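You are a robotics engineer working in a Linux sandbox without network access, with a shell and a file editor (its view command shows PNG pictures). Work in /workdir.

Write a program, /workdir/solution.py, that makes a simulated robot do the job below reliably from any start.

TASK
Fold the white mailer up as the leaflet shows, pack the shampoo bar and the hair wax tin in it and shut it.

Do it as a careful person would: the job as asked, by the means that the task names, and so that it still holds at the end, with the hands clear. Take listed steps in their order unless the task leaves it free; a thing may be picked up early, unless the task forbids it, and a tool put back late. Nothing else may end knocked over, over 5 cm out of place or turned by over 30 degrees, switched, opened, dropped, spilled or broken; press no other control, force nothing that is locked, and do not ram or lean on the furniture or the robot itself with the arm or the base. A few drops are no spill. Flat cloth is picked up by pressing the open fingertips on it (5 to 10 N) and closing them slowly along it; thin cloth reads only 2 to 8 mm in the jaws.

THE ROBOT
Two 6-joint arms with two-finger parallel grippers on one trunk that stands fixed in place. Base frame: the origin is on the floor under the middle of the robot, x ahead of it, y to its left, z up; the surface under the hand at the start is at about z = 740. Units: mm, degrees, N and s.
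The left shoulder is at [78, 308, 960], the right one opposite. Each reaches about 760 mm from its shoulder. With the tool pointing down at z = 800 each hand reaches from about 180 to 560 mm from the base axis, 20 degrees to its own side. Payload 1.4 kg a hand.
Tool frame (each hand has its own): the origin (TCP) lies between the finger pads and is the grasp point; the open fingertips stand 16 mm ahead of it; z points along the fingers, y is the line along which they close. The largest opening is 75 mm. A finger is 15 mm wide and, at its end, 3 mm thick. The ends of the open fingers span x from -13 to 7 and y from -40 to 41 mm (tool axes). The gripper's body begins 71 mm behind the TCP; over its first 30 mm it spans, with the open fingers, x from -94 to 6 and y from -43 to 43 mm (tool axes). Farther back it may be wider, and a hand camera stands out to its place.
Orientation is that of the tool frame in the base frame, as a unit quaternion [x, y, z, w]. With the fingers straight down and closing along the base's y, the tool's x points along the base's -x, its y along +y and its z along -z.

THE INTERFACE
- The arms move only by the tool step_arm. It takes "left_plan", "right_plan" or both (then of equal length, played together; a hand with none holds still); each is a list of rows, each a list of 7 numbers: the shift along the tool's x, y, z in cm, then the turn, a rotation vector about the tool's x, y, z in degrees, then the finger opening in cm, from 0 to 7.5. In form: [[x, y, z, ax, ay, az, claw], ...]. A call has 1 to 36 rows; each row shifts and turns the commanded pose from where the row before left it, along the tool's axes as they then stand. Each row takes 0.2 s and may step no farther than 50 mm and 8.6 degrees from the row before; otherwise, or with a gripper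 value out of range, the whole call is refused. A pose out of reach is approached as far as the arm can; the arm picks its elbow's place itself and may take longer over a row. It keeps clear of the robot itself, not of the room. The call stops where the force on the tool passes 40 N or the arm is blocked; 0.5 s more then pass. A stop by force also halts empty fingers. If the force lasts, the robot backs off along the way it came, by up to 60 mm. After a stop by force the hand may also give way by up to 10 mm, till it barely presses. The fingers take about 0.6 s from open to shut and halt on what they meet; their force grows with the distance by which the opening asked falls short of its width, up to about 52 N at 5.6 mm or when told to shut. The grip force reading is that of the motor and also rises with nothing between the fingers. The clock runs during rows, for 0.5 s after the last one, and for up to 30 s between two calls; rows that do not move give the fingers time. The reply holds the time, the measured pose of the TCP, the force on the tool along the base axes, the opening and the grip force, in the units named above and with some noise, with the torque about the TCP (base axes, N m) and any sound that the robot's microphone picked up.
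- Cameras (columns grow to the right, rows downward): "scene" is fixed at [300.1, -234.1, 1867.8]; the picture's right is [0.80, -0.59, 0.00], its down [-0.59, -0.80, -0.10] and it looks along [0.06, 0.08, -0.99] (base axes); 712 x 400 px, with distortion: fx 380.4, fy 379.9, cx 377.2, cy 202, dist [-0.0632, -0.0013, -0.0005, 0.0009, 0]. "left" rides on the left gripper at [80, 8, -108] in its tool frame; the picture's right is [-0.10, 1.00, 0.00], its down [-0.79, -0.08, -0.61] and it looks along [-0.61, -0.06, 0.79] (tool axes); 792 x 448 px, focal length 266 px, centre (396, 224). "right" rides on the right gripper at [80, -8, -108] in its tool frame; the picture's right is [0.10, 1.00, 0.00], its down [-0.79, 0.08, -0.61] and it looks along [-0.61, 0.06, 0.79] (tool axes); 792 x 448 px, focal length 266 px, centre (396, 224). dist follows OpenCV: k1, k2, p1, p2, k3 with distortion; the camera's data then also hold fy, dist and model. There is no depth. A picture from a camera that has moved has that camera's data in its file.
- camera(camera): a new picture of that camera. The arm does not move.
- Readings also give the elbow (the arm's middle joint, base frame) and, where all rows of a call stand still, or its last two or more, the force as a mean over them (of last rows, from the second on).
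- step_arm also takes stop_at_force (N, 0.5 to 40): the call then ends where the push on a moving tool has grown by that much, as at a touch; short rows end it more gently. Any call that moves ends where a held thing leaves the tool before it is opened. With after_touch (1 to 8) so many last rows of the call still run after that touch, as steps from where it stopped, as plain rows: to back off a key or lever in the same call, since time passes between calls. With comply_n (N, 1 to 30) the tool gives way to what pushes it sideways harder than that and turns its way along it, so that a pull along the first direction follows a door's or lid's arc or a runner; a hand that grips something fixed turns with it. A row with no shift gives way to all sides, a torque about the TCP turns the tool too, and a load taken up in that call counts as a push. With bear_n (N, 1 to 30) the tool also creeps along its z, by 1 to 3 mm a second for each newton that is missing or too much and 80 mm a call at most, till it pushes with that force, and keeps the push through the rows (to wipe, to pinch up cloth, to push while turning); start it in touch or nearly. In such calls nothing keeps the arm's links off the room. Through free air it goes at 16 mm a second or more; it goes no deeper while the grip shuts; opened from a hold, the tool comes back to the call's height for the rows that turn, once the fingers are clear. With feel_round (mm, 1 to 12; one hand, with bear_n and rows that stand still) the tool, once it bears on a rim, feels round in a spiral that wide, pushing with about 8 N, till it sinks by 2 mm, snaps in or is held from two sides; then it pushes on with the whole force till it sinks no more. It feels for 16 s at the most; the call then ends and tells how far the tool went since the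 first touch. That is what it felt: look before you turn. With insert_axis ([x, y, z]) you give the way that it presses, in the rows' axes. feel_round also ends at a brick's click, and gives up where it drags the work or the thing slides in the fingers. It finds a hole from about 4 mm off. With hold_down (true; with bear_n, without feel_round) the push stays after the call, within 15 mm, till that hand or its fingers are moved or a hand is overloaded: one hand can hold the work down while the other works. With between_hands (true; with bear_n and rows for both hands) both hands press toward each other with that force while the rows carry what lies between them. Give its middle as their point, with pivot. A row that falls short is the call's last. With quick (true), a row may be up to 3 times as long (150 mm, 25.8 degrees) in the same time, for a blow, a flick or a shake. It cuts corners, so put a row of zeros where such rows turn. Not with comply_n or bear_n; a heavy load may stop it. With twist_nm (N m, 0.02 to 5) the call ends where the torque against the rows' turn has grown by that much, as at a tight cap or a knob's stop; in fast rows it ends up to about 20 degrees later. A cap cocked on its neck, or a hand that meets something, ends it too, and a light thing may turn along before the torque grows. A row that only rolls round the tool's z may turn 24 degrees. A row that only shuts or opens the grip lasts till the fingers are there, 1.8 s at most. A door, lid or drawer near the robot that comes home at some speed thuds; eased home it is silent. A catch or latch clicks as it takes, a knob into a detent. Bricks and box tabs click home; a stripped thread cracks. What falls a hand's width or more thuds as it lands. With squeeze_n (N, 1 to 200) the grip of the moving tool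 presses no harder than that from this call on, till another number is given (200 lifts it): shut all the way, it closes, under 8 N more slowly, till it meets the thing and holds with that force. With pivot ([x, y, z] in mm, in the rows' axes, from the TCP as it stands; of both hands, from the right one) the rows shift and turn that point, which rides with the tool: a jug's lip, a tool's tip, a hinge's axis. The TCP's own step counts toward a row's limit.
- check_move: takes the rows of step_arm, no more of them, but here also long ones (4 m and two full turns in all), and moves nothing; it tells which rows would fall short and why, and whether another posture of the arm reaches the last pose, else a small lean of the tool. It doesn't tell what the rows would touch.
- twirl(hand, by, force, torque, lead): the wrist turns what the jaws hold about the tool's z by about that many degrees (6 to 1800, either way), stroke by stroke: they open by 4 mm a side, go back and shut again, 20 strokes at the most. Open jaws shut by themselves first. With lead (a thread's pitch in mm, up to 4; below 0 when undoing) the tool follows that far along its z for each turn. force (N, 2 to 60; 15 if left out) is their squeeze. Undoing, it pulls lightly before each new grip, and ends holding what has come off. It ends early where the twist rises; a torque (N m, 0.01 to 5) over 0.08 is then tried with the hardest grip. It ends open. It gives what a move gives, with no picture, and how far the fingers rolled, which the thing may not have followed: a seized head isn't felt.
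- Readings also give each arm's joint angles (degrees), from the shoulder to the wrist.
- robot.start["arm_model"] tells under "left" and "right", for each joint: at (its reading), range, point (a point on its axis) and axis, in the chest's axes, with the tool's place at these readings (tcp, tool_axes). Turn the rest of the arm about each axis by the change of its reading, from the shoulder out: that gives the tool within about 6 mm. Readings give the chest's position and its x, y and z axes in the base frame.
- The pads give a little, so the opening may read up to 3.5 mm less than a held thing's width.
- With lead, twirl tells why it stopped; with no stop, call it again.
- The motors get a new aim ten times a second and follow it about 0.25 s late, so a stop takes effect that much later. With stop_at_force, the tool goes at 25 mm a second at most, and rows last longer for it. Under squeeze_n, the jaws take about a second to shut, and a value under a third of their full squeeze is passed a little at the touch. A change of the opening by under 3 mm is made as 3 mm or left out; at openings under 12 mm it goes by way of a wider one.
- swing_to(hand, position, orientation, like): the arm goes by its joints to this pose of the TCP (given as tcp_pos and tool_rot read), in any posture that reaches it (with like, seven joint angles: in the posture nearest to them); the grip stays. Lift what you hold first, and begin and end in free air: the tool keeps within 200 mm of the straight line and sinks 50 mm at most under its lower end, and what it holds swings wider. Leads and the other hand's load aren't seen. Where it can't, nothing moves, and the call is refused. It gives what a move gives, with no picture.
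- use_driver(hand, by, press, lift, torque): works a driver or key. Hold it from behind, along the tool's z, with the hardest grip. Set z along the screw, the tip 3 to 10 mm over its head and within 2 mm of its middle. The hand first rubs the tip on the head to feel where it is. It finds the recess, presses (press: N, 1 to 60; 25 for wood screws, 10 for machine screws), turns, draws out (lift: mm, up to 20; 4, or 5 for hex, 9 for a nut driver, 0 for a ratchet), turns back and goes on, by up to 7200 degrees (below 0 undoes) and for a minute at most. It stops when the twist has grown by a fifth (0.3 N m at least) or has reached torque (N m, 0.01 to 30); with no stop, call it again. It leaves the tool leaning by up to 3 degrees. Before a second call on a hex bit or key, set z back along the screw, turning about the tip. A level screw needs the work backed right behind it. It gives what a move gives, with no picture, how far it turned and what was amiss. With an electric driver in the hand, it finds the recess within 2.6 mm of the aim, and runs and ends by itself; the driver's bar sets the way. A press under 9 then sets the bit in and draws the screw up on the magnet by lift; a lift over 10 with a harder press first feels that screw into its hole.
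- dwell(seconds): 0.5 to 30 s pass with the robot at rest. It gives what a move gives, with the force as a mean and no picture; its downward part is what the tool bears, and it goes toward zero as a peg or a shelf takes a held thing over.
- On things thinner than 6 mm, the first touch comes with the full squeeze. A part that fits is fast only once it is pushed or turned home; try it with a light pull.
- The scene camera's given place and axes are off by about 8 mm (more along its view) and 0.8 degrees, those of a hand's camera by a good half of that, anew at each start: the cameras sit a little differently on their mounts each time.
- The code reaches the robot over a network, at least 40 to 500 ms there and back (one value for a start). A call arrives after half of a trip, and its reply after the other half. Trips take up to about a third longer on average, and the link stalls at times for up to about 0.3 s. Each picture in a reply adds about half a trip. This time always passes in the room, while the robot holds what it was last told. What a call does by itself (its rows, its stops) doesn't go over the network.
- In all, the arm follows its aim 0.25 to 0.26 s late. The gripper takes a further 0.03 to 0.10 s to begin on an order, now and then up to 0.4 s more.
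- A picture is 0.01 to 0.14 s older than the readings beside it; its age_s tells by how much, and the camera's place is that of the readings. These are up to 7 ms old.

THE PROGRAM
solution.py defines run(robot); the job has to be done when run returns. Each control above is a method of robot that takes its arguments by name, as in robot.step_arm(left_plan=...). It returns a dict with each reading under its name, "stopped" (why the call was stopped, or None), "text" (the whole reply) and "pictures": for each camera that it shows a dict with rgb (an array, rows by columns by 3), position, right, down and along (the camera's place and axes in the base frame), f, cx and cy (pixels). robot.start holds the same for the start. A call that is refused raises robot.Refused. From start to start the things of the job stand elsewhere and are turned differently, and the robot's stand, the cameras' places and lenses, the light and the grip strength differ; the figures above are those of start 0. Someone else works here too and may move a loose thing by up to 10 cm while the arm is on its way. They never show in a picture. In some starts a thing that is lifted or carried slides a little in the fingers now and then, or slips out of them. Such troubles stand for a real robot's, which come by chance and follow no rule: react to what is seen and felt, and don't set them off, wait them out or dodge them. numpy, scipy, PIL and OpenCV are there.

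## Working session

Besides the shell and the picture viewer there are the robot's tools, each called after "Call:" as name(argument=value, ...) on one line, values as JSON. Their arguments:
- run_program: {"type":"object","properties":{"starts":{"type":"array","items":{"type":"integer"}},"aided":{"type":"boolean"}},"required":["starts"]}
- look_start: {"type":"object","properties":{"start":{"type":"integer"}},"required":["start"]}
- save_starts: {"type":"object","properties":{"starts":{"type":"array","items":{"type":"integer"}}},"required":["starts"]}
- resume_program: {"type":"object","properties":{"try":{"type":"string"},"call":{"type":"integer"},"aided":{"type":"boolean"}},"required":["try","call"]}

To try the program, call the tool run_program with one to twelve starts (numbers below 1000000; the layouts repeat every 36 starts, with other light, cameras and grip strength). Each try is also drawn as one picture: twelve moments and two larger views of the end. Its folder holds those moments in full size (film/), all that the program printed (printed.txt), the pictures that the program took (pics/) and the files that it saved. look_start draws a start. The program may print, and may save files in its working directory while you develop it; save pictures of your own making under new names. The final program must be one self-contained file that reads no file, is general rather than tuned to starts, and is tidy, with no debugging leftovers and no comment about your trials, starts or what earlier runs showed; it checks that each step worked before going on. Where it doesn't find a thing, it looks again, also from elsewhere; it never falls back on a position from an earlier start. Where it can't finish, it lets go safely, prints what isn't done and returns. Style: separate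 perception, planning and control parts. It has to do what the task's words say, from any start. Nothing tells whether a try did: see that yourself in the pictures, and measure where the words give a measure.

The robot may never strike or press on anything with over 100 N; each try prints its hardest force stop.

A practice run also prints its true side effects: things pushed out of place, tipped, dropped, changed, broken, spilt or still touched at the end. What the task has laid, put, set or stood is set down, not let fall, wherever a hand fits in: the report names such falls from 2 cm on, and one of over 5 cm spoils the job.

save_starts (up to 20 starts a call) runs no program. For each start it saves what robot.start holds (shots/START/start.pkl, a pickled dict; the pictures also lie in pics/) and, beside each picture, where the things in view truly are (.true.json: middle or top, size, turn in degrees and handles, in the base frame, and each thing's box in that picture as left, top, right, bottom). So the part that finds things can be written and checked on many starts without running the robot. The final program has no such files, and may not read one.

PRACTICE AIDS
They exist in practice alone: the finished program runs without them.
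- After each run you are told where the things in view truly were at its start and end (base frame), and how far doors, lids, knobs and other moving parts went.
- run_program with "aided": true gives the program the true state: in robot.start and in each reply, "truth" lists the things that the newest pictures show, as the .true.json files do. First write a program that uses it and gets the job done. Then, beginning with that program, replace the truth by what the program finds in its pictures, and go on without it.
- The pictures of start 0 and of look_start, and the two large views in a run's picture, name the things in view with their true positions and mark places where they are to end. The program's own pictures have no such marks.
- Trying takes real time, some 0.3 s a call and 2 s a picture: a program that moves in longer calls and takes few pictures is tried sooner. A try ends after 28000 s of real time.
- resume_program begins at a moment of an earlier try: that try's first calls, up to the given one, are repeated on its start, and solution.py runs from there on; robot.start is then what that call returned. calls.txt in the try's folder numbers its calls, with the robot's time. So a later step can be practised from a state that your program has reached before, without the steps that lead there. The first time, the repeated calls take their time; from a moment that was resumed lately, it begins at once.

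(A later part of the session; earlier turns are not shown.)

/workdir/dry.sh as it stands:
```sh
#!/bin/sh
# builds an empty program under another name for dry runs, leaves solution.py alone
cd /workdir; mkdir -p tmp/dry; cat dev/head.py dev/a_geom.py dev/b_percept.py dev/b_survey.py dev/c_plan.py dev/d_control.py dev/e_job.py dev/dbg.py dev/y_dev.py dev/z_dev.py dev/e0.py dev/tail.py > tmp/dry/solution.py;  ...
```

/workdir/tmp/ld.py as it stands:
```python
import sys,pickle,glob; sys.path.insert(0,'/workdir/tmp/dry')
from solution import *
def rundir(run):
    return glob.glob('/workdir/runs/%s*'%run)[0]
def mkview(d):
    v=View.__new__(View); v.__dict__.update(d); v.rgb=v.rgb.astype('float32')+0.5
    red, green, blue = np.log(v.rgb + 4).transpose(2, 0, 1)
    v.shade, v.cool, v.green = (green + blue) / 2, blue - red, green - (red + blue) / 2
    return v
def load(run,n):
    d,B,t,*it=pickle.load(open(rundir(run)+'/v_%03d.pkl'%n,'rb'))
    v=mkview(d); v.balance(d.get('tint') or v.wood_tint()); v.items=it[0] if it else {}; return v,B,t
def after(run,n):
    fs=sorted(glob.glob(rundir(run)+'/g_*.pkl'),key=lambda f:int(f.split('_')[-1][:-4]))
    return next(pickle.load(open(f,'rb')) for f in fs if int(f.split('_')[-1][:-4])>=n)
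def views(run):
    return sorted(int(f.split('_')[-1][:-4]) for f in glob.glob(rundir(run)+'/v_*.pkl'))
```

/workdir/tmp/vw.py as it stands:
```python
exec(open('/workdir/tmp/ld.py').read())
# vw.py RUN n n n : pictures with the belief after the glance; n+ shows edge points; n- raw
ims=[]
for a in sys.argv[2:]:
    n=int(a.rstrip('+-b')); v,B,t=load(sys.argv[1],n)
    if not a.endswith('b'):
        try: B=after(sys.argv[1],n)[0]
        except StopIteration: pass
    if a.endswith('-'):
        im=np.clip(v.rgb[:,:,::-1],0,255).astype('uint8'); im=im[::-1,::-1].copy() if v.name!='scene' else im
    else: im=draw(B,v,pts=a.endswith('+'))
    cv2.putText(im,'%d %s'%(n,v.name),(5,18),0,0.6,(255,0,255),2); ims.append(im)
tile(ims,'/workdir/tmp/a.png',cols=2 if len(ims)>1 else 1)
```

```bash
cd /workdir && awk '/==== .* fold the right wall/{p=1} /==== .* fold the tuck/{p=0} p' runs/085_start130/log.txt | cut -c1-175 | awk '/roll_over/{q=1} q' | head -150
```

```text
316 t652 roll_over:1844 r[60 -15 51] d[-8 -15 -7] F[1 -1 0] w62 | feR=97
317 t657 roll_over:1845 r[43 0 42] d[-32 0 11] F[3 -2 1] w21 | feR=103
318 t660 roll_over:1848 r[55 3 41] d[-19 3 8] F[-0 0 -1] w0 | feR=99
319 t662 draw_down:1862 r[77 0 34] d[-3 0 2] F[2 -1 1] w0 | feR=84 beR=89
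320 t665 draw_down:1863 r[91 -18 13] d[11 -18 -19] F[1 1 7] w0 | feR=5
321 t668 draw_down:1862 r[83 -6 26] d[3 -6 -6] F[0 1 -0] w0 | feR=33
322 t672 draw_down:1863 r[94 -20 6] d[14 -20 -26] F[-0 6 12] w0 | feR=3
323 t677 draw_down:1861 r[81 -3 31] d[-0 -3 -1] F[3 -2 0] w20 | feR=29
324 t680 draw_down:1862 r[82 -2 31] d[0 -2 -1] F[1 0 1] w0 | 
325 t685 draw_down:1863 r[95 -21 2] d[13 -21 -30] F[-1 6 12] w0 | feR=-10
326 t690 draw_down:1861 r[85 -6 26] d[3 -6 -6] F[1 -1 -2] w19 | feR=17
327 t693 draw_down:1862 r[84 -5 27] d[2 -5 -5] F[-1 0 -0] w0 | 
328 t697 draw_down:1863 r[95 -21 2] d[14 -21 -30] F[-1 7 12] w0 | feR=-10
329 t703 draw_down:1861 r[85 -5 26] d[4 -5 -6] F[1 -1 -2] w19 | feR=16
330 t705 draw_down:1862 r[84 -4 28] d[3 -4 -4] F[1 -1 -2] w0 | 
331 t710 draw_down:1863 r[101 -25 -1] d[19 -25 -33] F[2 5 17] w0 | feR=-9
332 t716 release:1371 r[86 -6 26] d[4 -6 -6] F[1 -1 -1] w30 | feR=16
333 t718 release:1372 r[75 -37 124] d[1 -2 -1] F[-1 1 -1] w30 | 
334 t721 press_wall:1870 r[81 8 72] d[1 -0 -0] F[1 -3 1] w0 | 
  G 335-335 press_wall:1870 r 0.61/137 0.1s B[407 -11 -95] err[-3.3 7.2 0.0] innerL=97/85 topL=83/94 outerL=95/90 feR=90/16 outerR=92/0 topR=81/0 | 
336 t723 press_wall:1870 r[78 9 73] d[-1 1 1] F[-1 2 -1] w0 | 
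337 t724 press_wall:1870 r[79 8 73] d[-1 -0 1] F[0 2 -1] w0 | 
338 t728 press_wall:1871 r[129 -60 -2] d[49 -68 -66] F[-2 3 7] w0 | feR=-22
339 t732 let_go:1365 r[82 10 75] d[3 2 -1] F[-2 1 -2] w0 | feR=22
340 t734 let_go:1366 r[109 -27 118] d[-0 0 1] F[-2 1 -1] w0 | 
341 t738 release:1371 l[-43 -52 32] d[3 3 -1] F[1 2 -1] w30 | 
342 t740 release:1372 l[-67 -56 112] d[0 -0 -0] F[0 -1 -2] w30 | 
343 t744 fold_side:1892 l[-343 -107 178] d[0 -0 -2] F[1 -1 1] w75 r[335 -49 179] d[0 -1 -1] F[0 -7 -3] w75 | 
  G 344-346 fold_side:1893 slr 0.75/813 2.6s B[408 -11 -94] err[-3.2 6.1 0.2] innerR=98/-0 topR=81/0 feR=90/22 topL=83/94 innerL=97/86 | 
#### TROUBLE 346 Trouble('the right wall is not locked')
347 t749 withdraw:1322 l[-344 -99 178] d[1 1 -0] F[1 1 1] w75 | 
348 t750 withdraw:1322 l[-344 -99 178] d[1 1 -0] F[-0 -0 1] w75 | 
349 t752 withdraw:1322 l[-345 -100 209] d[0 0 1] F[0 -1 -2] w75 | 
350 t753 withdraw:1325 l[-345 -100 180] d[-0 1 0] F[0 -4 -1] w75 | 
351 t754 withdraw:1322 r[335 -57 178] d[-0 0 -1] F[0 -1 1] w75 | 
352 t755 withdraw:1322 r[335 -57 178] d[-0 0 -1] F[0 -2 0] w75 | 
353 t757 withdraw:1322 r[335 -58 209] d[-0 -1 1] F[-1 0 -2] w75 | 
354 t758 withdraw:1325 r[334 -55 181] d[0 1 1] F[0 1 1] w75 | 
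  G 355-357 attempt:2030 slr 0.77/785 8.1s B[408 -11 -94] err[-2.5 5.8 0.2] innerR=50/-0 topR=132/0 outerR=-6/0 topL=82/94 innerL=96/86 | 
358 t772 take_front:1759 l[-62 -53 70] d[1 1 2] F[-0 1 2] w30 | 
  G 359-359 take_front:1759 l 0.73/148 0.1s B[408 -13 -93] err[-2.9 4.0 0.6] topL=81/94 innerL=96/86 | 
360 t773 take_front:1759 l[-64 -53 69] d[-1 1 0] F[-1 1 0] w30 | 
361 t775 take_front:1760 l[-45 -53 32] d[-1 -1 -1] F[-2 -1 1] w30 | 
362 t777 take_front:1761 l[-43 -51 32] d[1 1 -1] F[2 3 0] w2 | 
363 t781 take_front:1762 l[-47 -55 28] d[-3 -3 -5] F[-0 -0 20] w3 | 
  G 364-365 fold_side:1877 rs 0.75/371 0.2s B[409 -11 -94] err[-1.3 6.6 -0.2] innerL=96/86 topL=81/94 outerR=-5/0 | 
366 t786 fold_ear:1773 r[133 -59 21] d[1 -4 -1] F[1 0 2] w0 | 
  G 367-367 fold_ear:1773 r 0.71/103 0.1s B[408 -11 -94] err[-2.3 7.0 -0.0] innerL=96/86 topL=81/94 topR=133/0 outerR=-4/0 innerR=50/-0 | 
368 t788 fold_ear:1773 r[133 -58 22] d[2 -2 -1] F[0 -2 0] w0 | 
369 t789 fold_ear:1774 r[111 -54 18] d[-1 1 0] F[1 -2 -0] w0 | 
370 t792 fold_ear:1775 r[90 -23 18] d[-3 4 1] F[3 -3 -0] w0 | feR=85
371 t795 bend:1376 r[56 -41 18] d[0 -3 0] F[1 3 -1] w0 | feR=164
373 t805 fold_ear:1778 r[79 -24 16] d[1 -0 -2] F[-1 1 2] w0 | feR=111
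374 t807 fold_ear:1780 r[139 -25 26] d[1 -2 -1] F[-1 2 -1] w0 | feR=97
  G 375-376 fold_ear:1781 rs 0.62/167 0.2s B[409 -13 -95] err[-1.3 5.5 -0.8] topR=133/0 innerR=50/-0 innerL=96/86 topL=81/94 feR=91/97 | 
377 t813 line_up_ears:1800 r[71 10 15] d[-1 -2 2] F[1 -2 1] w50 | 
378 t814 line_up_ears:1800 r[71 11 12] d[-1 -1 -1] F[2 -3 1] w50 | 
379 t818 line_up_ears:1801 r[80 11 11] d[0 -1 -2] F[-1 0 -1] w5 | feR=91
380 t819 release:1371 r[81 11 11] d[1 -1 -2] F[-2 0 -1] w30 | 
381 t821 release:1372 r[80 -14 88] d[-0 2 -0] F[-0 0 -1] w30 | 
  G 382-383 line_up_ears:1804 rs 0.61/201 0.2s B[407 -12 -94] err[-2.8 5.9 -0.1] innerL=96/86 topL=81/94 topR=133/0 | 
384 t826 raise_side:1814 r[238 -14 28] d[-0 1 -0] F[-4 -5 4] w0 | 
  G 385-385 raise_side:1814 r 0.70/237 0.1s B[407 -12 -95] err[-2.8 5.9 -0.5] innerL=95/86 topL=83/94 innerR=49/-0 topR=134/0 | 
386 t828 raise_side:1814 r[238 -16 28] d[-0 -1 0] F[1 2 -1] w0 | 
387 t832 raise_side:1815 l[-48 -51 36] d[-0 0 -2] F[2 0 2] w3 | box[410 -17 752 -95 7]
388 t833 get_under:1636 r[240 -14 34] d[0 1 1] F[-1 -1 -1] w0 | 
389 t834 get_under:1637 r[225 -15 7] d[1 -0 -0] F[1 0 3] w0 | 
390 t836 get_under:1637 r[223 -15 8] d[-0 -0 1] F[-2 -2 1] w0 | 
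391 t838 get_under:1638 r[195 -15 1] d[1 0 -0] F[1 2 -1] w0 | 
392 t842 raise_side:1817 l[-46 -56 28] d[-4 -5 -5] F[-1 0 21] w3 | box[410 -15 741 -94 0] topR=3 outerR=6
  G 393-393 raise_side:1819 r 0.67/227 0.1s B[405 -10 -95] err[-4.8 5.4 -0.8] innerL=95/86 topL=84/94 topR=134/3 | 
394 t849 raise_side:1820 r[81 -16 113] d[0 -1 1] F[3 -3 2] w0 | innerR=6 topR=7 outerR=86
395 t852 roll_over:1844 r[66 -4 56] d[-2 -4 -2] F[5 -1 4] w62 | topR=45 innerR=13 outerR=90 beR=91
397 t862 roll_over:1845 l[-45 -55 27] d[-5 -6 -6] F[1 4 20] w3 | topR=99 innerR=60
398 t863 roll_over:1845 r[72 -2 31] d[-3 -2 0] F[8 -5 3] w20 | 
399 t867 roll_over:1848 r[75 -2 34] d[0 -2 1] F[2 -1 1] w15 | topR=82 innerR=85
400 t870 roll_over:1848 r[77 -2 35] d[-1 -2 2] F[-0 2 1] w12 | topR=69 innerR=106
401 t874 roll_over:1848 r[77 -2 35] d[-2 -2 2] F[-0 1 2] w11 | topR=61 innerR=114
402 t876 draw_down:1862 r[79 -1 34] d[-1 -1 2] F[1 -1 2] w10 | topR=70 innerR=107
403 t878 draw_down:1863 r[79 -4 26] d[-1 -4 -6] F[-0 3 9] w10 | 
404 t881 draw_down:1862 r[80 -1 28] d[0 -1 -4] F[-2 2 -1] w9 | 
   ** 405 heard: click
405 t886 draw_down:1863 r[83 -9 17] d[3 -9 -15] F[-1 2 16] w9 | innerR=100 topR=81
406 t890 release:1371 r[80 -3 22] d[-0 -3 -10] F[-0 1 -4] w30 | 
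407 t893 release:1372 r[80 -38 126] d[0 -2 -0] F[1 -0 -1] w30 | 
408 t895 press_wall:1870 r[78 9 71] d[-1 1 -1] F[1 -2 0] w0 | 
  G 409-409 press_wall:1870 r 0.86/124 0.1s B[406 -8 -95] err[-3.9 6.8 -0.8] innerL=95/86 topL=84/94 outerL=93/90 | 
410 t897 press_wall:1870 r[79 8 71] d[-0 -0 -1] F[1 -1 0] w0 | 
411 t901 press_wall:1871 r[85 -3 54] d[6 -11 -10] F[3 -3 20] w0 | 
412 t905 let_go:1365 r[78 9 77] d[-1 1 1] F[0 -0 -2] w0 | 
413 t907 let_go:1366 r[111 -26 117] d[1 1 1] F[-3 2 -1] w0 | 
414 t911 release:1371 l[-40 -53 32] d[-1 -3 -1] F[-2 -2 -0] w30 | 
415 t913 release:1372 l[-61 -53 109] d[-1 -3 -4] F[1 -0 -2] w30 | 
416 t917 fold_side:1892 l[-342 -105 180] d[-1 0 0] F[1 -2 -1] w75 r[336 -47 180] d[-1 1 0] F[-1 -2 -1] w75 | 
  G 417-419 fold_side:1893 slr 0.84/597 0.3s B[407 -9 -94] err[-2.5 5.6 -0.2] topL=85/94 innerL=94/86 | 
==== 419 t917 pack the thing on the left
420 t920 look_out:1438 l[-344 -102 181] d[-1 1 1] F[0 1 0] w75 r[336 -52 179] d[0 1 -1] F[1 3 1] w75 | 
  S 421 locate:1485 bar lsr [482 462 0] true [487 457 750 0 0]
422 t921 look_out:1438 l[-343 -103 180] d[-0 -0 0] F[1 1 1] w75 r[336 -53 179] d[0 -0 -1] F[-0 2 0] w75 | 
  S 423 locate:1485 bar lsr [482 462 361] true [487 457 750 0 0]
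424 t924 pick:1500 l[-453 -7 119] d[1 -2 -1] F[1 -3 0] w75 | 
  S 425 pick:1501 bar ls [481 464 1] true [487 457 750 0 0]
426 t926 pick:1506 l[-473 10 51] d[1 3 1] F[-1 3 2] w75 | 
  S 427 pick:1507 bar l [482 462 -1] true [487 457 750 0 0]
428 t928 pick:1516 l[-474 24 30] d[0 1 1] F[1 -4 1] w75 | 
429 t930 pick:1517 l[-475 39 4] d[1 -1 -1] F[1 -2 0] w75 | 
430 t932 pick:1518 l[-476 40 5] d[-0 0 0] F[-0 -1 1] w51 | 
431 t934 pick:1519 l[-476 40 5] d[0 1 0] F[1 -1 1] w51 | 
432 t936 pick:1520 l[-476 41 25] d[-0 1 2] F[0 -0 -3] w51 | bar[487 458 770 0 0]
433 t940 fetch:1567 l[-185 -12 27] d[-3 2 1] F[2 1 -0] w51 | bar[411 170 770 -3 1]
  G 434-435 fetch:1568 sr 0.83/361 0.2s B[408 -9 -94] err[-2.1 5.6 -0.2] topL=85/94 innerL=95/86 | 
  S 436 fetch:1569 bar l [407 176 -6] true [411 170 770 -3 1]
437 t947 pack:1586 l[32 -4 86] d[-1 1 -0] F[-2 -4 -1] w51 | bar[400 -48 828 -4 13]
438 t950 pack:1587 l[31 -0 16] d[-0 -1 2] F[-4 -4 6] w51 | box[412 -17 741 -94 0] bar[405 -46 758 -5 13]
439 t952 pack:1589 l[30 0 15] d[-1 -1 1] F[-1 -2 1] w61 | bar[405 -48 753 -5 0]
440 t958 pack:1591 l[-96 -17 86] d[1 -0 0] F[2 4 -1] w61 | 
441 t960 pack:1592 l[-343 -100 181] d[-1 4 1] F[1 -2 -1] w75 | 
  G 442-444 pack:1593 slr 0.86/639 0.3s B[409 -10 -94] err[-2.8 6.6 -0.1] topL=87/94 innerL=94/86 | 
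  S 446 pack:1594 bar slr [400 -40 -6] true [405 -48 753 -5 0]
==== 446 t960 pack the thing on the right
447 t964 look_out:1438 l[-344 -104 180] d[-0 1 -0] F[-0 6 2] w75 r[334 -55 179] d[-0 -0 -1] F[0 0 -1] w75 | 
  S 450 locate:1485 tin rsl [482 -456 0] true [485 -464 749 -7 0]
451 t967 look_out:1438 l[-344 -105 180] d[-0 -1 -0] F[-0 2 1] w75 r[334 -55 179] d[-0 -0 -1] F[0 -0 -1] w75 | 
  S 454 locate:1485 tin rsl [482 -457 0] true [485 -464 749 -7 0]
455 t970 pick:1500 r[426 55 123] d[-0 -2 3] F[2 4 1] w75 | 
  S 456 pick:1501 tin rs [482 -457 0] true [485 -464 749 -7 0]
457 t973 pick:1506 r[442 73 51] d[0 -0 1] F[-3 -3 2] w75 | 
  S 458 pick:1507 tin r [478 -456 0] true [485 -464 749 -7 0]
459 t975 pick:1516 r[442 83 29] d[1 -1 -0] F[-1 -2 -0] w75 | 
460 t976 pick:1517 r[438 101 6] d[-1 0 1] F[0 -2 1] w75 | 
461 t979 pick:1518 r[439 102 6] d[-1 2 1] F[2 0 0] w51 | 
462 t980 pick:1519 r[439 102 6] d[-0 1 1] F[0 -2 1] w51 | 
463 t982 pick:1520 r[440 104 24] d[0 3 1] F[0 2 -6] w51 | tin[486 -464 767 -7 0]
   !! STOP stopped in row 9 (right hand): the held thing left the tool; the commanded pose is now the measured one
464 t985 fetch:1567 r[327 57 27] d[145 71 1] F[1 -3 1] w30 | tin[462 -378 749 -4 0]
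#### TROUBLE 464 Trouble('stopped in row 9 (right hand): the held thing left the tool; the commanded pose is now the measured one')
465 t986 withdraw:1322 l[-344 -107 178] d[-1 -1 -2] F[0 3 2] w75 | 
466 t987 withdraw:1322 l[-344 -107 178] d[-0 -1 -2] F[-1 1 1] w75 | 
467 t989 withdraw:1322 l[-344 -108 208] d[-1 -2 -1] F[0 -1 -0] w75 | 
468 t990 withdraw:1325 l[-343 -106 178] d[1 -2 -2] F[1 0 1] w75 | 
469 t991 withdraw:1322 r[328 57 28] d[0 0 1] F[1 0 -0] w0 | 
470 t993 withdraw:1322 r[328 57 28] d[0 0 1] F[0 0 -1] w16 | 
471 t994 withdraw:1322 r[328 57 58] d[0 -0 0] F[0 1 -2] w16 | 
472 t996 withdraw:1325 r[333 -57 179] d[-1 -2 -1] F[1 -1 -1] w75 | 
  G 473-475 attempt:2030 slr 0.84/670 0.3s B[409 -11 -94] err[-3.1 5.6 -0.4] topR=85/81 innerL=93/86 | 
476 t999 look_out:1438 l[-344 -107 179] d[1 -1 -1] F[-0 0 0] w75 r[333 -52 181] d[-1 2 1] F[-0 0 0] w75 | 
  S 479 locate:1485 tin rsl [458 -371 0] true [462 -378 749 -4 0]
480 t1002 look_out:1438 l[-344 -107 179] d[0 -1 -1] F[-0 -0 -1] w75 r[334 -52 181] d[0 2 1] F[-1 -1 0] w75 | 
  S 483 locate:1485 tin rsl [457 -372 0] true [462 -378 749 -4 0]
484 t1005 pick:1500 r[353 26 120] d[3 0 0] F[1 -4 -1] w75 | 
```

```bash
cd /workdir && awk '/==== .* fold the right wall/{p=1} /==== .* fold the tuck/{p=0} p' runs/085_start130/log.txt | cut -c1-175 | head -56 | tail -22; echo; grep -h -A1 "raise_side:1817" runs/085_*/log.txt runs/081*/log.txt | grep -v "^--" | cut -c1-150 | head -5; grep -h -B1 "raise_side:181[7]\|raise_side:180[89]" runs/085_*/log.txt | grep -v "^--"| cut -c1-130
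```

```text
  G 304-304 raise_side:1814 r 0.82/216 0.1s B[410 -9 -93] err[-3.3 3.9 -0.1] innerL=97/85 topL=84/94 | 
305 t624 raise_side:1814 r[239 -13 28] d[1 2 0] F[-1 -1 1] w0 | 
306 t629 raise_side:1815 l[-53 -58 33] d[-1 -2 -5] F[1 0 2] w3 | box[407 -6 742 -93 0] outerR=0
307 t630 get_under:1636 r[240 -15 33] d[-0 -0 -0] F[-0 -1 -1] w0 | 
308 t631 get_under:1637 r[225 -17 6] d[1 -2 -1] F[1 -0 0] w0 | 
309 t632 get_under:1637 r[223 -16 6] d[-0 -1 -1] F[0 -1 0] w0 | 
310 t634 get_under:1637 r[224 -14 8] d[0 1 0] F[-0 -0 -1] w0 | 
311 t635 get_under:1637 r[224 -14 7] d[0 1 -0] F[1 2 -0] w0 | 
312 t638 get_under:1638 r[194 -15 2] d[1 -0 0] F[2 0 -1] w0 | box[407 -4 742 -93 0] topR=0
313 t642 raise_side:1817 l[-45 -58 28] d[1 -2 -5] F[1 1 20] w3 | box[411 -17 742 -94 0]
  G 314-314 raise_side:1819 r 0.88/219 0.1s B[407 -13 -94] err[-3.8 3.9 0.0] innerL=97/85 topL=85/94 | 
315 t648 raise_side:1820 r[77 -16 115] d[-4 -1 3] F[1 -2 0] w0 | tuck=0
316 t652 roll_over:1844 r[60 -15 51] d[-8 -15 -7] F[1 -1 0] w62 | feR=97
317 t657 roll_over:1845 r[43 0 42] d[-32 0 11] F[3 -2 1] w21 | feR=103
318 t660 roll_over:1848 r[55 3 41] d[-19 3 8] F[-0 0 -1] w0 | feR=99
319 t662 draw_down:1862 r[77 0 34] d[-3 0 2] F[2 -1 1] w0 | feR=84 beR=89
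320 t665 draw_down:1863 r[91 -18 13] d[11 -18 -19] F[1 1 7] w0 | feR=5
321 t668 draw_down:1862 r[83 -6 26] d[3 -6 -6] F[0 1 -0] w0 | feR=33
322 t672 draw_down:1863 r[94 -20 6] d[14 -20 -26] F[-0 6 12] w0 | feR=3
323 t677 draw_down:1861 r[81 -3 31] d[-0 -3 -1] F[3 -2 0] w20 | feR=29
324 t680 draw_down:1862 r[82 -2 31] d[0 -2 -1] F[1 0 1] w0 | 
325 t685 draw_down:1863 r[95 -21 2] d[13 -21 -30] F[-1 6 12] w0 | feR=-10

252 t408 raise_side:1817 r[49 -56 28] d[5 -2 -5] F[2 -0 21] w3 | box[422 1 742 -90 0] innerL=2 topL=3 outerL=5
  G 253-253 raise_side:1819 l 0.92/217 0.1s B[412 -2 -90] err[-9.5 -3.4 -0.2]  | 
324 t557 raise_side:1817 l[-47 -59 27] d[-3 -8 -6] F[0 2 19] w2 | box[421 1 742 -91 0]
  G 325-325 raise_side:1819 r 0.88/225 0.1s B[410 1 -91] err[-10.6 -0.1 0.1] innerL=97/85 topL=85/94 | 
238 t462 raise_side:1817 r[49 -57 27] d[5 -5 -6] F[1 -0 20] w2 | box[428 -3 742 -91 0] topL=3 outerL=5
251 t404 get_under:1638 l[-195 -14 3] d[-2 1 1] F[-1 2 -1] w0 | 
252 t408 raise_side:1817 r[49 -56 28] d[5 -2 -5] F[2 -0 21] w3 | box[422 1 742 -90 0] innerL=2 topL=3 outerL=5
323 t553 get_under:1638 r[194 -15 2] d[1 0 0] F[2 1 -1] w0 | 
324 t557 raise_side:1817 l[-47 -59 27] d[-3 -8 -6] F[0 2 19] w2 | box[421 1 742 -91 0]
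237 t458 get_under:1638 l[-193 -15 2] d[0 0 0] F[-2 -1 2] w0 | 
238 t462 raise_side:1817 r[49 -57 27] d[5 -5 -6] F[1 -0 20] w2 | box[428 -3 742 -91 0] topL=3 outerL=5
317 t648 get_under:1638 r[193 -15 2] d[-0 0 1] F[1 2 -2] w0 | 
318 t652 raise_side:1817 l[-47 -58 27] d[-4 -6 -6] F[-1 -1 22] w2 | box[424 0 742 -90 0] outerR=6
239 t406 get_under:1638 l[-196 -13 3] d[-3 2 1] F[-1 2 -2] w1 | 
240 t410 raise_side:1817 r[47 -58 28] d[4 -6 -5] F[0 0 21] w3 | box[423 -6 742 -89 0] topL=3 outerR=1 outerL=6
316 t565 get_under:1638 r[195 -16 1] d[2 -1 -0] F[3 2 -0] w0 | 
317 t569 raise_side:1817 l[-48 -57 30] d[-3 -3 -3] F[-1 -2 22] w3 | box[421 -7 742 -91 0] topR=3 outerR=6
239 t424 get_under:1638 l[-195 -15 1] d[-2 0 -0] F[-0 3 -1] w0 | 
240 t428 raise_side:1817 r[51 -57 31] d[6 -2 -2] F[2 -2 22] w3 | box[412 -4 742 -90 0] topL=2 outerL=4
310 t575 get_under:1638 r[194 -15 2] d[0 -0 0] F[2 4 -2] w0 | 
311 t579 raise_side:1817 l[-47 -56 30] d[-2 -4 -3] F[-2 0 22] w3 | box[410 -1 742 -91 0] topR=3 outerR=6
236 t404 get_under:1638 l[-194 -15 1] d[-1 0 -0] F[-2 2 -0] w0 | 
237 t408 raise_side:1817 r[49 -58 31] d[5 -3 -2] F[3 2 24] w2 | box[411 -11 742 -90 0] topL=2 outerL=5
309 t560 get_under:1638 r[192 -16 2] d[-2 -1 0] F[2 2 -1] w0 | 
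310 t564 raise_side:1817 l[-49 -57 31] d[-5 -3 -2] F[-1 -1 22] w2 | box[409 -7 742 -90 0] innerR=2 topR=3 outerR=6
236 t453 get_under:1638 l[-195 -13 3] d[-1 2 2] F[-2 2 -0] w1 | 
237 t457 raise_side:1817 r[51 -54 30] d[8 -3 -3] F[3 -0 23] w3 | box[411 -12 742 -93 0] topL=3 outerL=5
312 t638 get_under:1638 r[194 -15 2] d[1 -0 0] F[2 0 -1] w0 | box[407 -4 742 -93 0] topR=0
313 t642 raise_side:1817 l[-45 -58 28] d[1 -2 -5] F[1 1 20] w3 | box[411 -17 742 -94 0]
391 t838 get_under:1638 r[195 -15 1] d[1 0 -0] F[1 2 -1] w0 | 
392 t842 raise_side:1817 l[-46 -56 28] d[-4 -5 -5] F[-1 0 21] w3 | box[410 -15 741 -94 0] topR=3 outerR=6
252 t509 get_under:1638 l[-193 -15 2] d[0 0 1] F[-1 2 -1] w0 | 
253 t513 raise_side:1817 r[50 -55 30] d[6 -1 -3] F[3 -3 21] w3 | box[410 4 742 -89 0] innerL=3 topL=3 outerL=5
324 t684 get_under:1638 r[195 -14 3] d[2 1 1] F[2 3 -1] w0 | 
325 t688 raise_side:1817 l[-47 -54 31] d[-4 -1 -2] F[-2 -2 22] w3 | box[409 8 742 -90 0] innerR=2 outerR=6
229 t420 get_under:1638 l[-195 -14 2] d[-2 1 0] F[-2 2 -0] w0 | 
230 t424 raise_side:1817 r[47 -59 31] d[5 -4 -2] F[4 1 24] w3 | box[417 -9 742 -90 0] outerR=1 outerL=4
303 t586 get_under:1638 r[195 -15 2] d[1 0 1] F[0 2 -1] w0 | 
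304 t590 raise_side:1817 l[-48 -55 30] d[-5 -3 -3] F[-1 1 22] w3 | box[415 -5 742 -91 0] topR=3 outerR=5
```

```bash
cd /workdir && ./dry.sh tmp/vw.py 085_start115 417+ 418+ 414+ 415+
```

```text
(no output)
```

View /workdir/tmp/a.png

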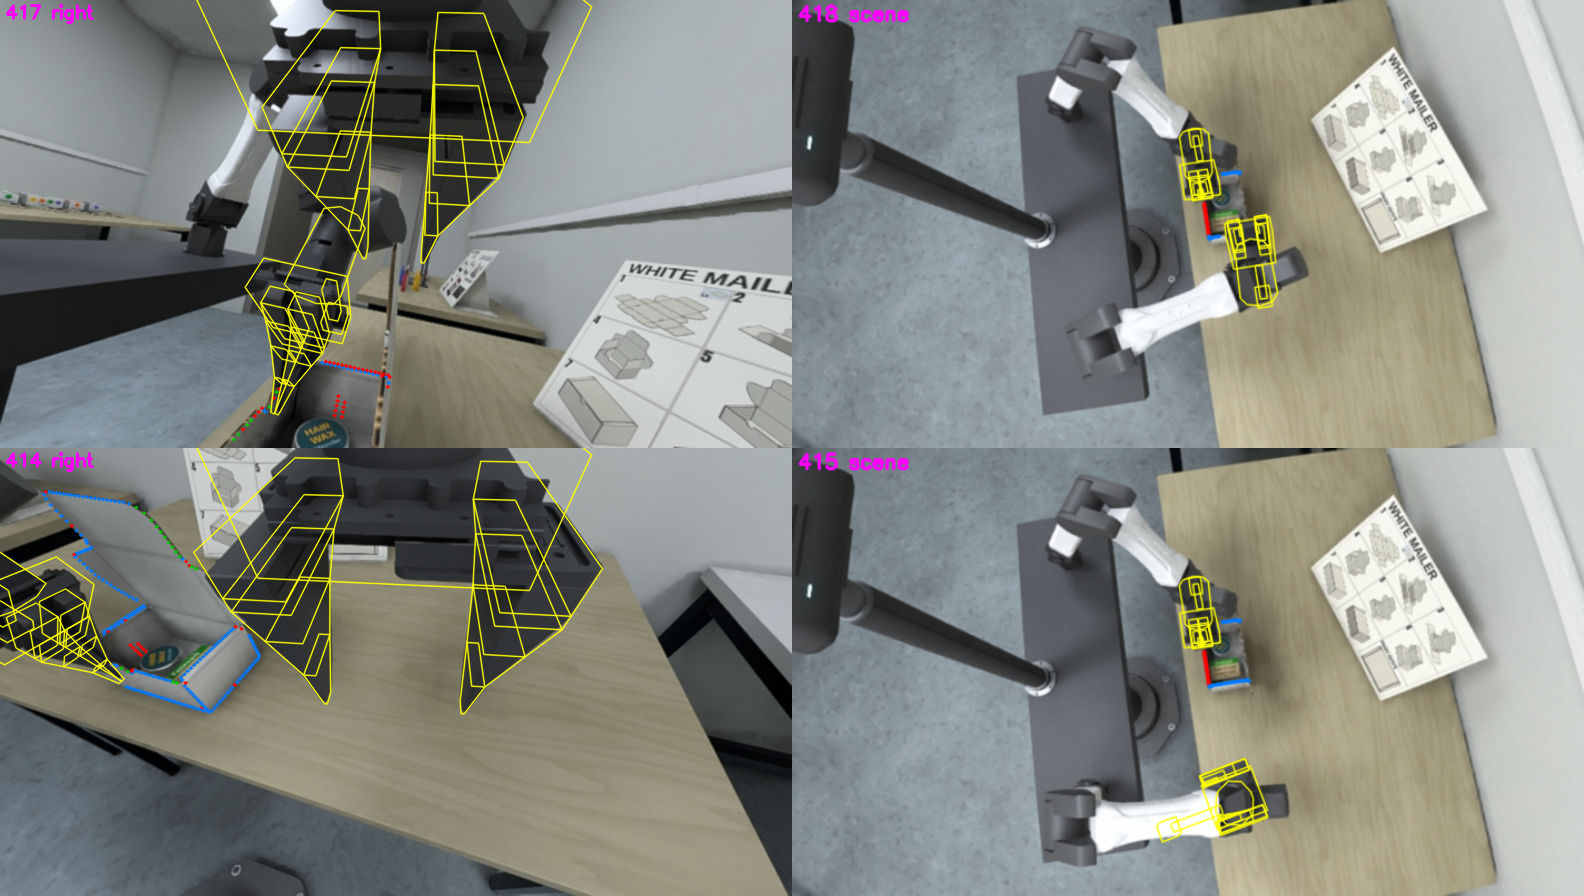

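```bash
cd /workdir && grep -h "raise_side:1815\|raise_side:1806 \|raise_side:1807 " runs/085_*/log.txt runs/081*/log.txt | grep -v " G " | grep "w[23] " | cut -c1-130; grep -h "take_front:176[12]" runs/085_start130/log.txt | cut -c1-120
```

```text
245 t396 raise_side:1815 r[48 -51 40] d[-1 3 2] F[-2 2 2] w3 | box[422 5 754 -89 6] outerR=3 topR=3
320 t548 raise_side:1815 l[-49 -51 37] d[0 1 -1] F[3 4 4] w2 | box[421 1 753 -91 8]
234 t452 raise_side:1815 r[48 -50 39] d[-1 2 1] F[-2 -2 2] w2 | box[429 1 754 -90 6] outerR=3 topR=3
312 t640 raise_side:1815 l[-48 -53 37] d[-1 -0 -1] F[3 5 -0] w2 | box[425 -1 752 -90 7]
235 t400 raise_side:1815 r[49 -52 37] d[1 -0 -1] F[-4 5 -1] w3 | box[423 -4 752 -89 7] outerR=7
310 t557 raise_side:1815 l[-50 -53 38] d[0 1 0] F[4 6 -2] w3 | box[422 -7 752 -91 7]
236 t419 raise_side:1815 r[48 -52 41] d[-3 3 3] F[-3 3 2] w3 | box[413 1 754 -89 6] outerR=3
306 t569 raise_side:1815 l[-48 -52 38] d[3 0 0] F[3 5 1] w3 | box[410 -3 752 -91 7]
232 t398 raise_side:1815 r[45 -53 40] d[-4 2 2] F[-3 3 1] w3 | box[413 -6 751 -89 5] outerR=3
305 t554 raise_side:1815 l[-49 -54 38] d[-0 1 -0] F[3 3 -0] w2 | box[409 -9 752 -91 7]
232 t446 raise_side:1815 r[45 -49 39] d[-2 2 1] F[-4 4 0] w3 | box[413 -5 752 -92 5] outerR=3 topR=3
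306 t629 raise_side:1815 l[-53 -58 33] d[-1 -2 -5] F[1 0 2] w3 | box[407 -6 742 -93 0] outerR=0
387 t832 raise_side:1815 l[-48 -51 36] d[-0 0 -2] F[2 0 2] w3 | box[410 -17 752 -95 7]
248 t502 raise_side:1815 r[48 -52 41] d[-1 1 3] F[-2 0 2] w3 | box[410 7 755 -89 7] outerR=3 topR=3
320 t677 raise_side:1815 l[-46 -53 37] d[1 0 -1] F[3 3 1] w3 | box[409 4 753 -91 7]
223 t412 raise_side:1815 r[45 -52 39] d[-2 3 0] F[-3 4 -1] w3 | box[419 -5 751 -90 6] outerR=5
297 t578 raise_side:1815 l[-48 -50 38] d[-0 1 -0] F[2 3 1] w3 | box[416 -7 752 -91 7]
192 t356 take_front:1761 r[41 -54 33] d[-3 3 0] F[-1 1 0] w3 | box[416 -4 742 -93 0]
193 t360 take_front:1762 r[46 -51 30] d[2 0 -3] F[1 -1 20] w3 | box[414 -5 742 -93 0] front=90
269 t546 take_front:1761 l[-42 -48 35] d[2 3 2] F[0 -0 1] w2 | 
270 t550 take_front:1762 l[-45 -51 29] d[-1 0 -4] F[-1 -2 19] w3 | 
362 t777 take_front:1761 l[-43 -51 32] d[1 1 -1] F[2 3 0] w2 | 
363 t781 take_front:1762 l[-47 -55 28] d[-3 -3 -5] F[-0 -0 20] w3 | 
542 t1088 take_front:1761 l[-36 -51 32] d[1 1 -1] F[0 2 1] w3 | 
543 t1092 take_front:1762 l[-40 -55 27] d[-4 -4 -6] F[1 0 19] w3 | 
590 t1191 take_front:1761 r[35 -50 33] d[-2 2 0] F[1 0 1] w3 | 
591 t1195 take_front:1762 r[39 -53 30] d[3 -1 -3] F[1 -1 23] w3 | 
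```

```bash
cd /workdir && for r in 085_start119 085_start127 085_start129 085_start130 085_start131 085_start132; do echo $r; awk '/==== .* shut the lid/{p=1} p' runs/$r/log.txt | grep "follow\|shut_lid" | grep "=\|G " | sed 's/follow:[0-9]* //; s/ t[0-9]* / /' | cut -c1-120; done
```

```text
085_start119
  G 491-492 shut_lid:1963 ls 0.82/445 0.2s B[411 -0 -89] err[-14.9 1.7 0.4] innerR=96/92 innerL=96/85 | 
494 l[30 6 160] d[0 -0 -2] F[2 4 0] w75 | lid=6
495 l[31 -13 159] d[1 1 5] F[-1 -3 2] w75 | lid=24
497 l[30 -15 152] d[0 -1 -2] F[-3 -8 1] w50 | lid=32
498 l[30 -22 142] d[0 -3 -1] F[1 5 2] w50 | lid=34
499 l[29 -23 128] d[-1 -5 -1] F[0 2 2] w50 | tuck=69 lid=40
501 l[29 -21 126] d[-1 -3 -2] F[-0 1 2] w50 | tuck=72
502 l[27 -17 113] d[-2 -0 -2] F[-2 1 4] w50 | tuck=91 lid=44
503 l[27 -16 101] d[-3 -2 -0] F[-1 0 4] w50 | tuck=100 lid=51
504 l[28 -16 90] d[-2 -6 -2] F[-2 -1 7] w50 | tuck=107 lid=58
507 l[28 -15 79] d[-2 -2 -5] F[-1 -1 4] w50 | tuck=111 lid=68
510 l[27 -17 72] d[-2 -1 -5] F[-1 -2 2] w50 | lid=74
513 l[26 -32 77] d[-4 0 -4] F[1 3 1] w50 | tuck=102 lid=71
518 l[31 -53 67] d[1 -1 0] F[-0 0 3] w50 | tuck=96 lid=82
519 shut_lid:1985 l[28 -53 54] d[-2 -0 -2] F[2 3 2] w50 | tuck=88 lid=92
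  G 527-529 shut_lid:1992 slr 0.81/558 0.2s B[411 0 -89] innerL=97/85 innerR=96/92 | 
085_start127
  G 481-482 shut_lid:1963 ls 0.84/437 0.2s B[413 -4 -90] err[0.8 -1.9 -0.2] innerR=97/85 innerL=97/85 | 
485 l[28 5 161] d[-2 -2 -1] F[1 -1 -2] w75 | lid=7
486 l[30 -13 158] d[0 1 4] F[-1 -3 2] w75 | lid=23
488 l[30 -12 153] d[0 2 -1] F[2 10 2] w55 | lid=29
489 l[30 -24 139] d[0 -4 -3] F[1 5 1] w50 | lid=36
492 l[29 -18 131] d[-1 -0 2] F[1 2 1] w50 | tuck=74
493 l[29 -14 116] d[-1 3 1] F[0 -0 3] w50 | tuck=95 lid=39
494 l[29 -16 103] d[-1 -2 1] F[0 1 4] w50 | tuck=101 lid=47
495 l[29 -17 92] d[-0 -6 -0] F[-2 -2 7] w50 | tuck=107 lid=55
497 l[29 -14 88] d[-1 -4 -4] F[-1 -2 5] w50 | tuck=111
498 l[29 -16 80] d[-1 -3 -5] F[1 -1 2] w50 | lid=64
501 l[29 -17 73] d[-1 -2 -4] F[1 -2 3] w50 | lid=70
504 l[28 -32 78] d[-2 0 -3] F[1 4 -0] w50 | tuck=104
507 l[30 -54 65] d[0 -2 -1] F[-1 0 2] w50 | tuck=97 lid=82
508 shut_lid:1985 l[28 -55 52] d[-2 -3 -3] F[-2 -2 5] w50 | tuck=88 lid=92
  G 516-518 shut_lid:1992 slr 0.83/576 0.3s B[414 -4 -90] innerR=97/85 innerL=96/85 | 
085_start129
  G 479-480 shut_lid:1963 ls 0.85/431 0.2s B[413 -8 -90] err[2.6 2.4 0.2] innerR=94/85 innerL=93/85 | 
482 l[29 7 159] d[-1 0 -3] F[1 3 -0] w75 | lid=6
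483 l[31 -11 158] d[1 3 5] F[-1 -3 2] w75 | lid=22
486 l[29 -14 150] d[-0 -0 -3] F[3 11 1] w50 | lid=31
487 l[29 -23 139] d[-1 -4 -3] F[0 5 1] w50 | lid=35
490 l[31 -19 130] d[1 -1 2] F[1 2 2] w50 | tuck=74
491 l[29 -15 116] d[-1 2 1] F[1 2 3] w50 | tuck=92 lid=39
492 l[29 -16 104] d[-1 -2 2] F[-3 -4 5] w50 | tuck=100 lid=46
493 l[29 -12 89] d[-1 -2 -3] F[-1 -1 4] w50 | tuck=116 lid=53
494 l[29 -14 81] d[-1 -1 -3] F[1 1 3] w50 | lid=60
495 l[28 -16 74] d[-1 -0 -3] F[-0 -1 5] w50 | lid=66
496 l[28 -30 80] d[-2 2 -1] F[1 4 2] w50 | tuck=106
498 l[29 -46 78] d[-1 1 0] F[-0 3 1] w50 | lid=70
499 l[29 -56 62] d[-1 -4 -5] F[-1 1 2] w50 | tuck=95 lid=84
502 shut_lid:1985 l[28 -56 51] d[-2 -3 -4] F[1 1 4] w50 | tuck=88 lid=92
  G 510-512 shut_lid:1992 slr 0.82/594 0.3s B[413 -8 -89] innerR=94/85 innerL=93/85 | 
085_start130
  G 626-627 shut_lid:1963 ls 0.83/406 0.2s B[412 -13 -96] err[-3.3 4.1 -0.2] topR=87/81 innerL=97/86 | 
630 l[30 6 160] d[0 -0 -1] F[2 8 1] w75 | lid=7
631 l[31 -13 157] d[1 1 3] F[-1 -4 1] w75 | lid=24
633 l[30 -13 153] d[0 0 -0] F[2 10 2] w50 | lid=31
634 l[29 -22 139] d[-1 -2 -3] F[3 10 -0] w51 | lid=35
637 l[30 -21 131] d[-0 -2 3] F[-1 4 2] w50 | tuck=69
639 l[29 -18 115] d[-1 -1 1] F[0 2 3] w50 | tuck=86 lid=43
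640 l[29 -18 101] d[-1 -4 -0] F[-2 -4 4] w51 | tuck=96 lid=51
642 l[28 -15 91] d[-2 -5 -2] F[0 2 5] w50 | tuck=106 lid=58
645 l[28 -17 81] d[-2 -3 -4] F[-1 -1 4] w50 | lid=66
647 l[28 -16 81] d[-2 -3 -4] F[-1 -1 3] w50 | box[416 -17 741 -96 0] tuck=109
648 l[28 -18 72] d[-2 -3 -4] F[-2 -7 3] w50 | tin[416 15 752 -6 0] lid=74
651 l[27 -34 77] d[-2 -2 -3] F[1 3 1] w50 | tuck=103
657 l[31 -54 64] d[2 -2 -2] F[-0 0 3] w50 | tuck=94 lid=85
658 shut_lid:1985 l[30 -56 54] d[1 -3 -2] F[-2 -2 6] w50 | tuck=88 lid=92
  G 666-668 shut_lid:1992 slr 0.86/579 0.3s B[413 -13 -96] topR=87/81 innerL=97/86 | 
085_start131
  G 500-501 shut_lid:1963 ls 0.84/432 0.2s B[415 -1 -90] err[5.0 -5.6 -0.2] topR=88/83 innerL=95/85 | topR=83
504 l[29 7 159] d[-1 1 -3] F[-0 4 -1] w75 | lid=6
505 l[31 -13 159] d[1 1 5] F[0 2 2] w75 | lid=24
507 l[30 -13 154] d[1 1 0] F[-1 -1 1] w55 | lid=30
508 l[29 -22 139] d[-1 -3 -4] F[1 5 1] w50 | lid=36
511 l[31 -19 132] d[1 -1 4] F[1 2 2] w50 | tuck=72
513 l[29 -16 115] d[-1 1 0] F[1 1 2] w50 | tuck=90 lid=42
514 l[29 -17 102] d[-1 -3 0] F[2 3 2] w50 | tuck=99 lid=49
515 l[29 -15 92] d[-1 -5 0] F[-1 -3 7] w50 | tuck=108 lid=55
518 l[29 -15 80] d[-1 -2 -5] F[1 -0 4] w50 | tuck=112 lid=65
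521 l[29 -17 74] d[-1 -2 -3] F[1 -1 2] w50 | lid=70
522 l[28 -31 79] d[-2 1 -2] F[3 7 -2] w50 | tuck=105
525 l[30 -49 77] d[0 -2 -1] F[0 2 1] w50 | lid=73
526 l[31 -56 64] d[1 -4 -3] F[-1 1 3] w50 | tuck=96 lid=84
529 shut_lid:1985 l[29 -55 53] d[-1 -2 -3] F[0 1 4] w50 | tuck=88 lid=92
  G 537-539 shut_lid:1992 slr 0.83/600 0.3s B[416 0 -90] topR=88/83 innerL=96/85 | 
085_start132
  G 480-481 shut_lid:1963 ls 0.88/392 0.2s B[416 3 -90] err[-2.1 8.2 0.2] topR=88/94 innerR=99/85 topL=90/94 | 
484 l[29 7 158] d[-1 -0 -4] F[-0 -3 -2] w75 | lid=7
486 l[32 -11 158] d[2 3 5] F[-1 -4 1] w75 | lid=22 back=91
488 l[31 -13 153] d[1 1 -0] F[-2 -8 1] w50 | lid=30
489 l[30 -22 140] d[-0 -3 -2] F[2 6 2] w50 | lid=35
492 l[30 -19 129] d[0 -1 1] F[2 3 1] w50 | tuck=72
493 l[29 -17 115] d[-1 -0 1] F[0 1 3] w50 | wingR=89 tuck=88 lid=42
494 l[28 -17 101] d[-2 -3 -1] F[1 2 3] w50 | tuck=97 lid=51
495 l[28 -17 91] d[-2 -6 -2] F[-2 -4 6] w50 | tuck=105 lid=58
498 l[28 -15 78] d[-2 -1 -6] F[0 -1 2] w50 | tuck=113 lid=68
501 l[28 -16 74] d[-2 -0 -3] F[-0 -2 1] w50 | lid=71
502 l[29 -31 78] d[-1 1 -3] F[0 4 1] w50 | tuck=104
504 l[28 -48 76] d[-2 -1 -2] F[0 2 1] w50 | lid=74
505 l[31 -55 65] d[1 -3 -2] F[-0 2 3] w50 | tuck=96 lid=83
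506 shut_lid:1985 l[29 -54 53] d[-1 -1 -2] F[-1 0 0] w50 | tuck=88 lid=92
  G 514-516 shut_lid:1992 slr 0.83/589 0.3s B[417 2 -90] topR=89/94 innerR=98/85 | 
```

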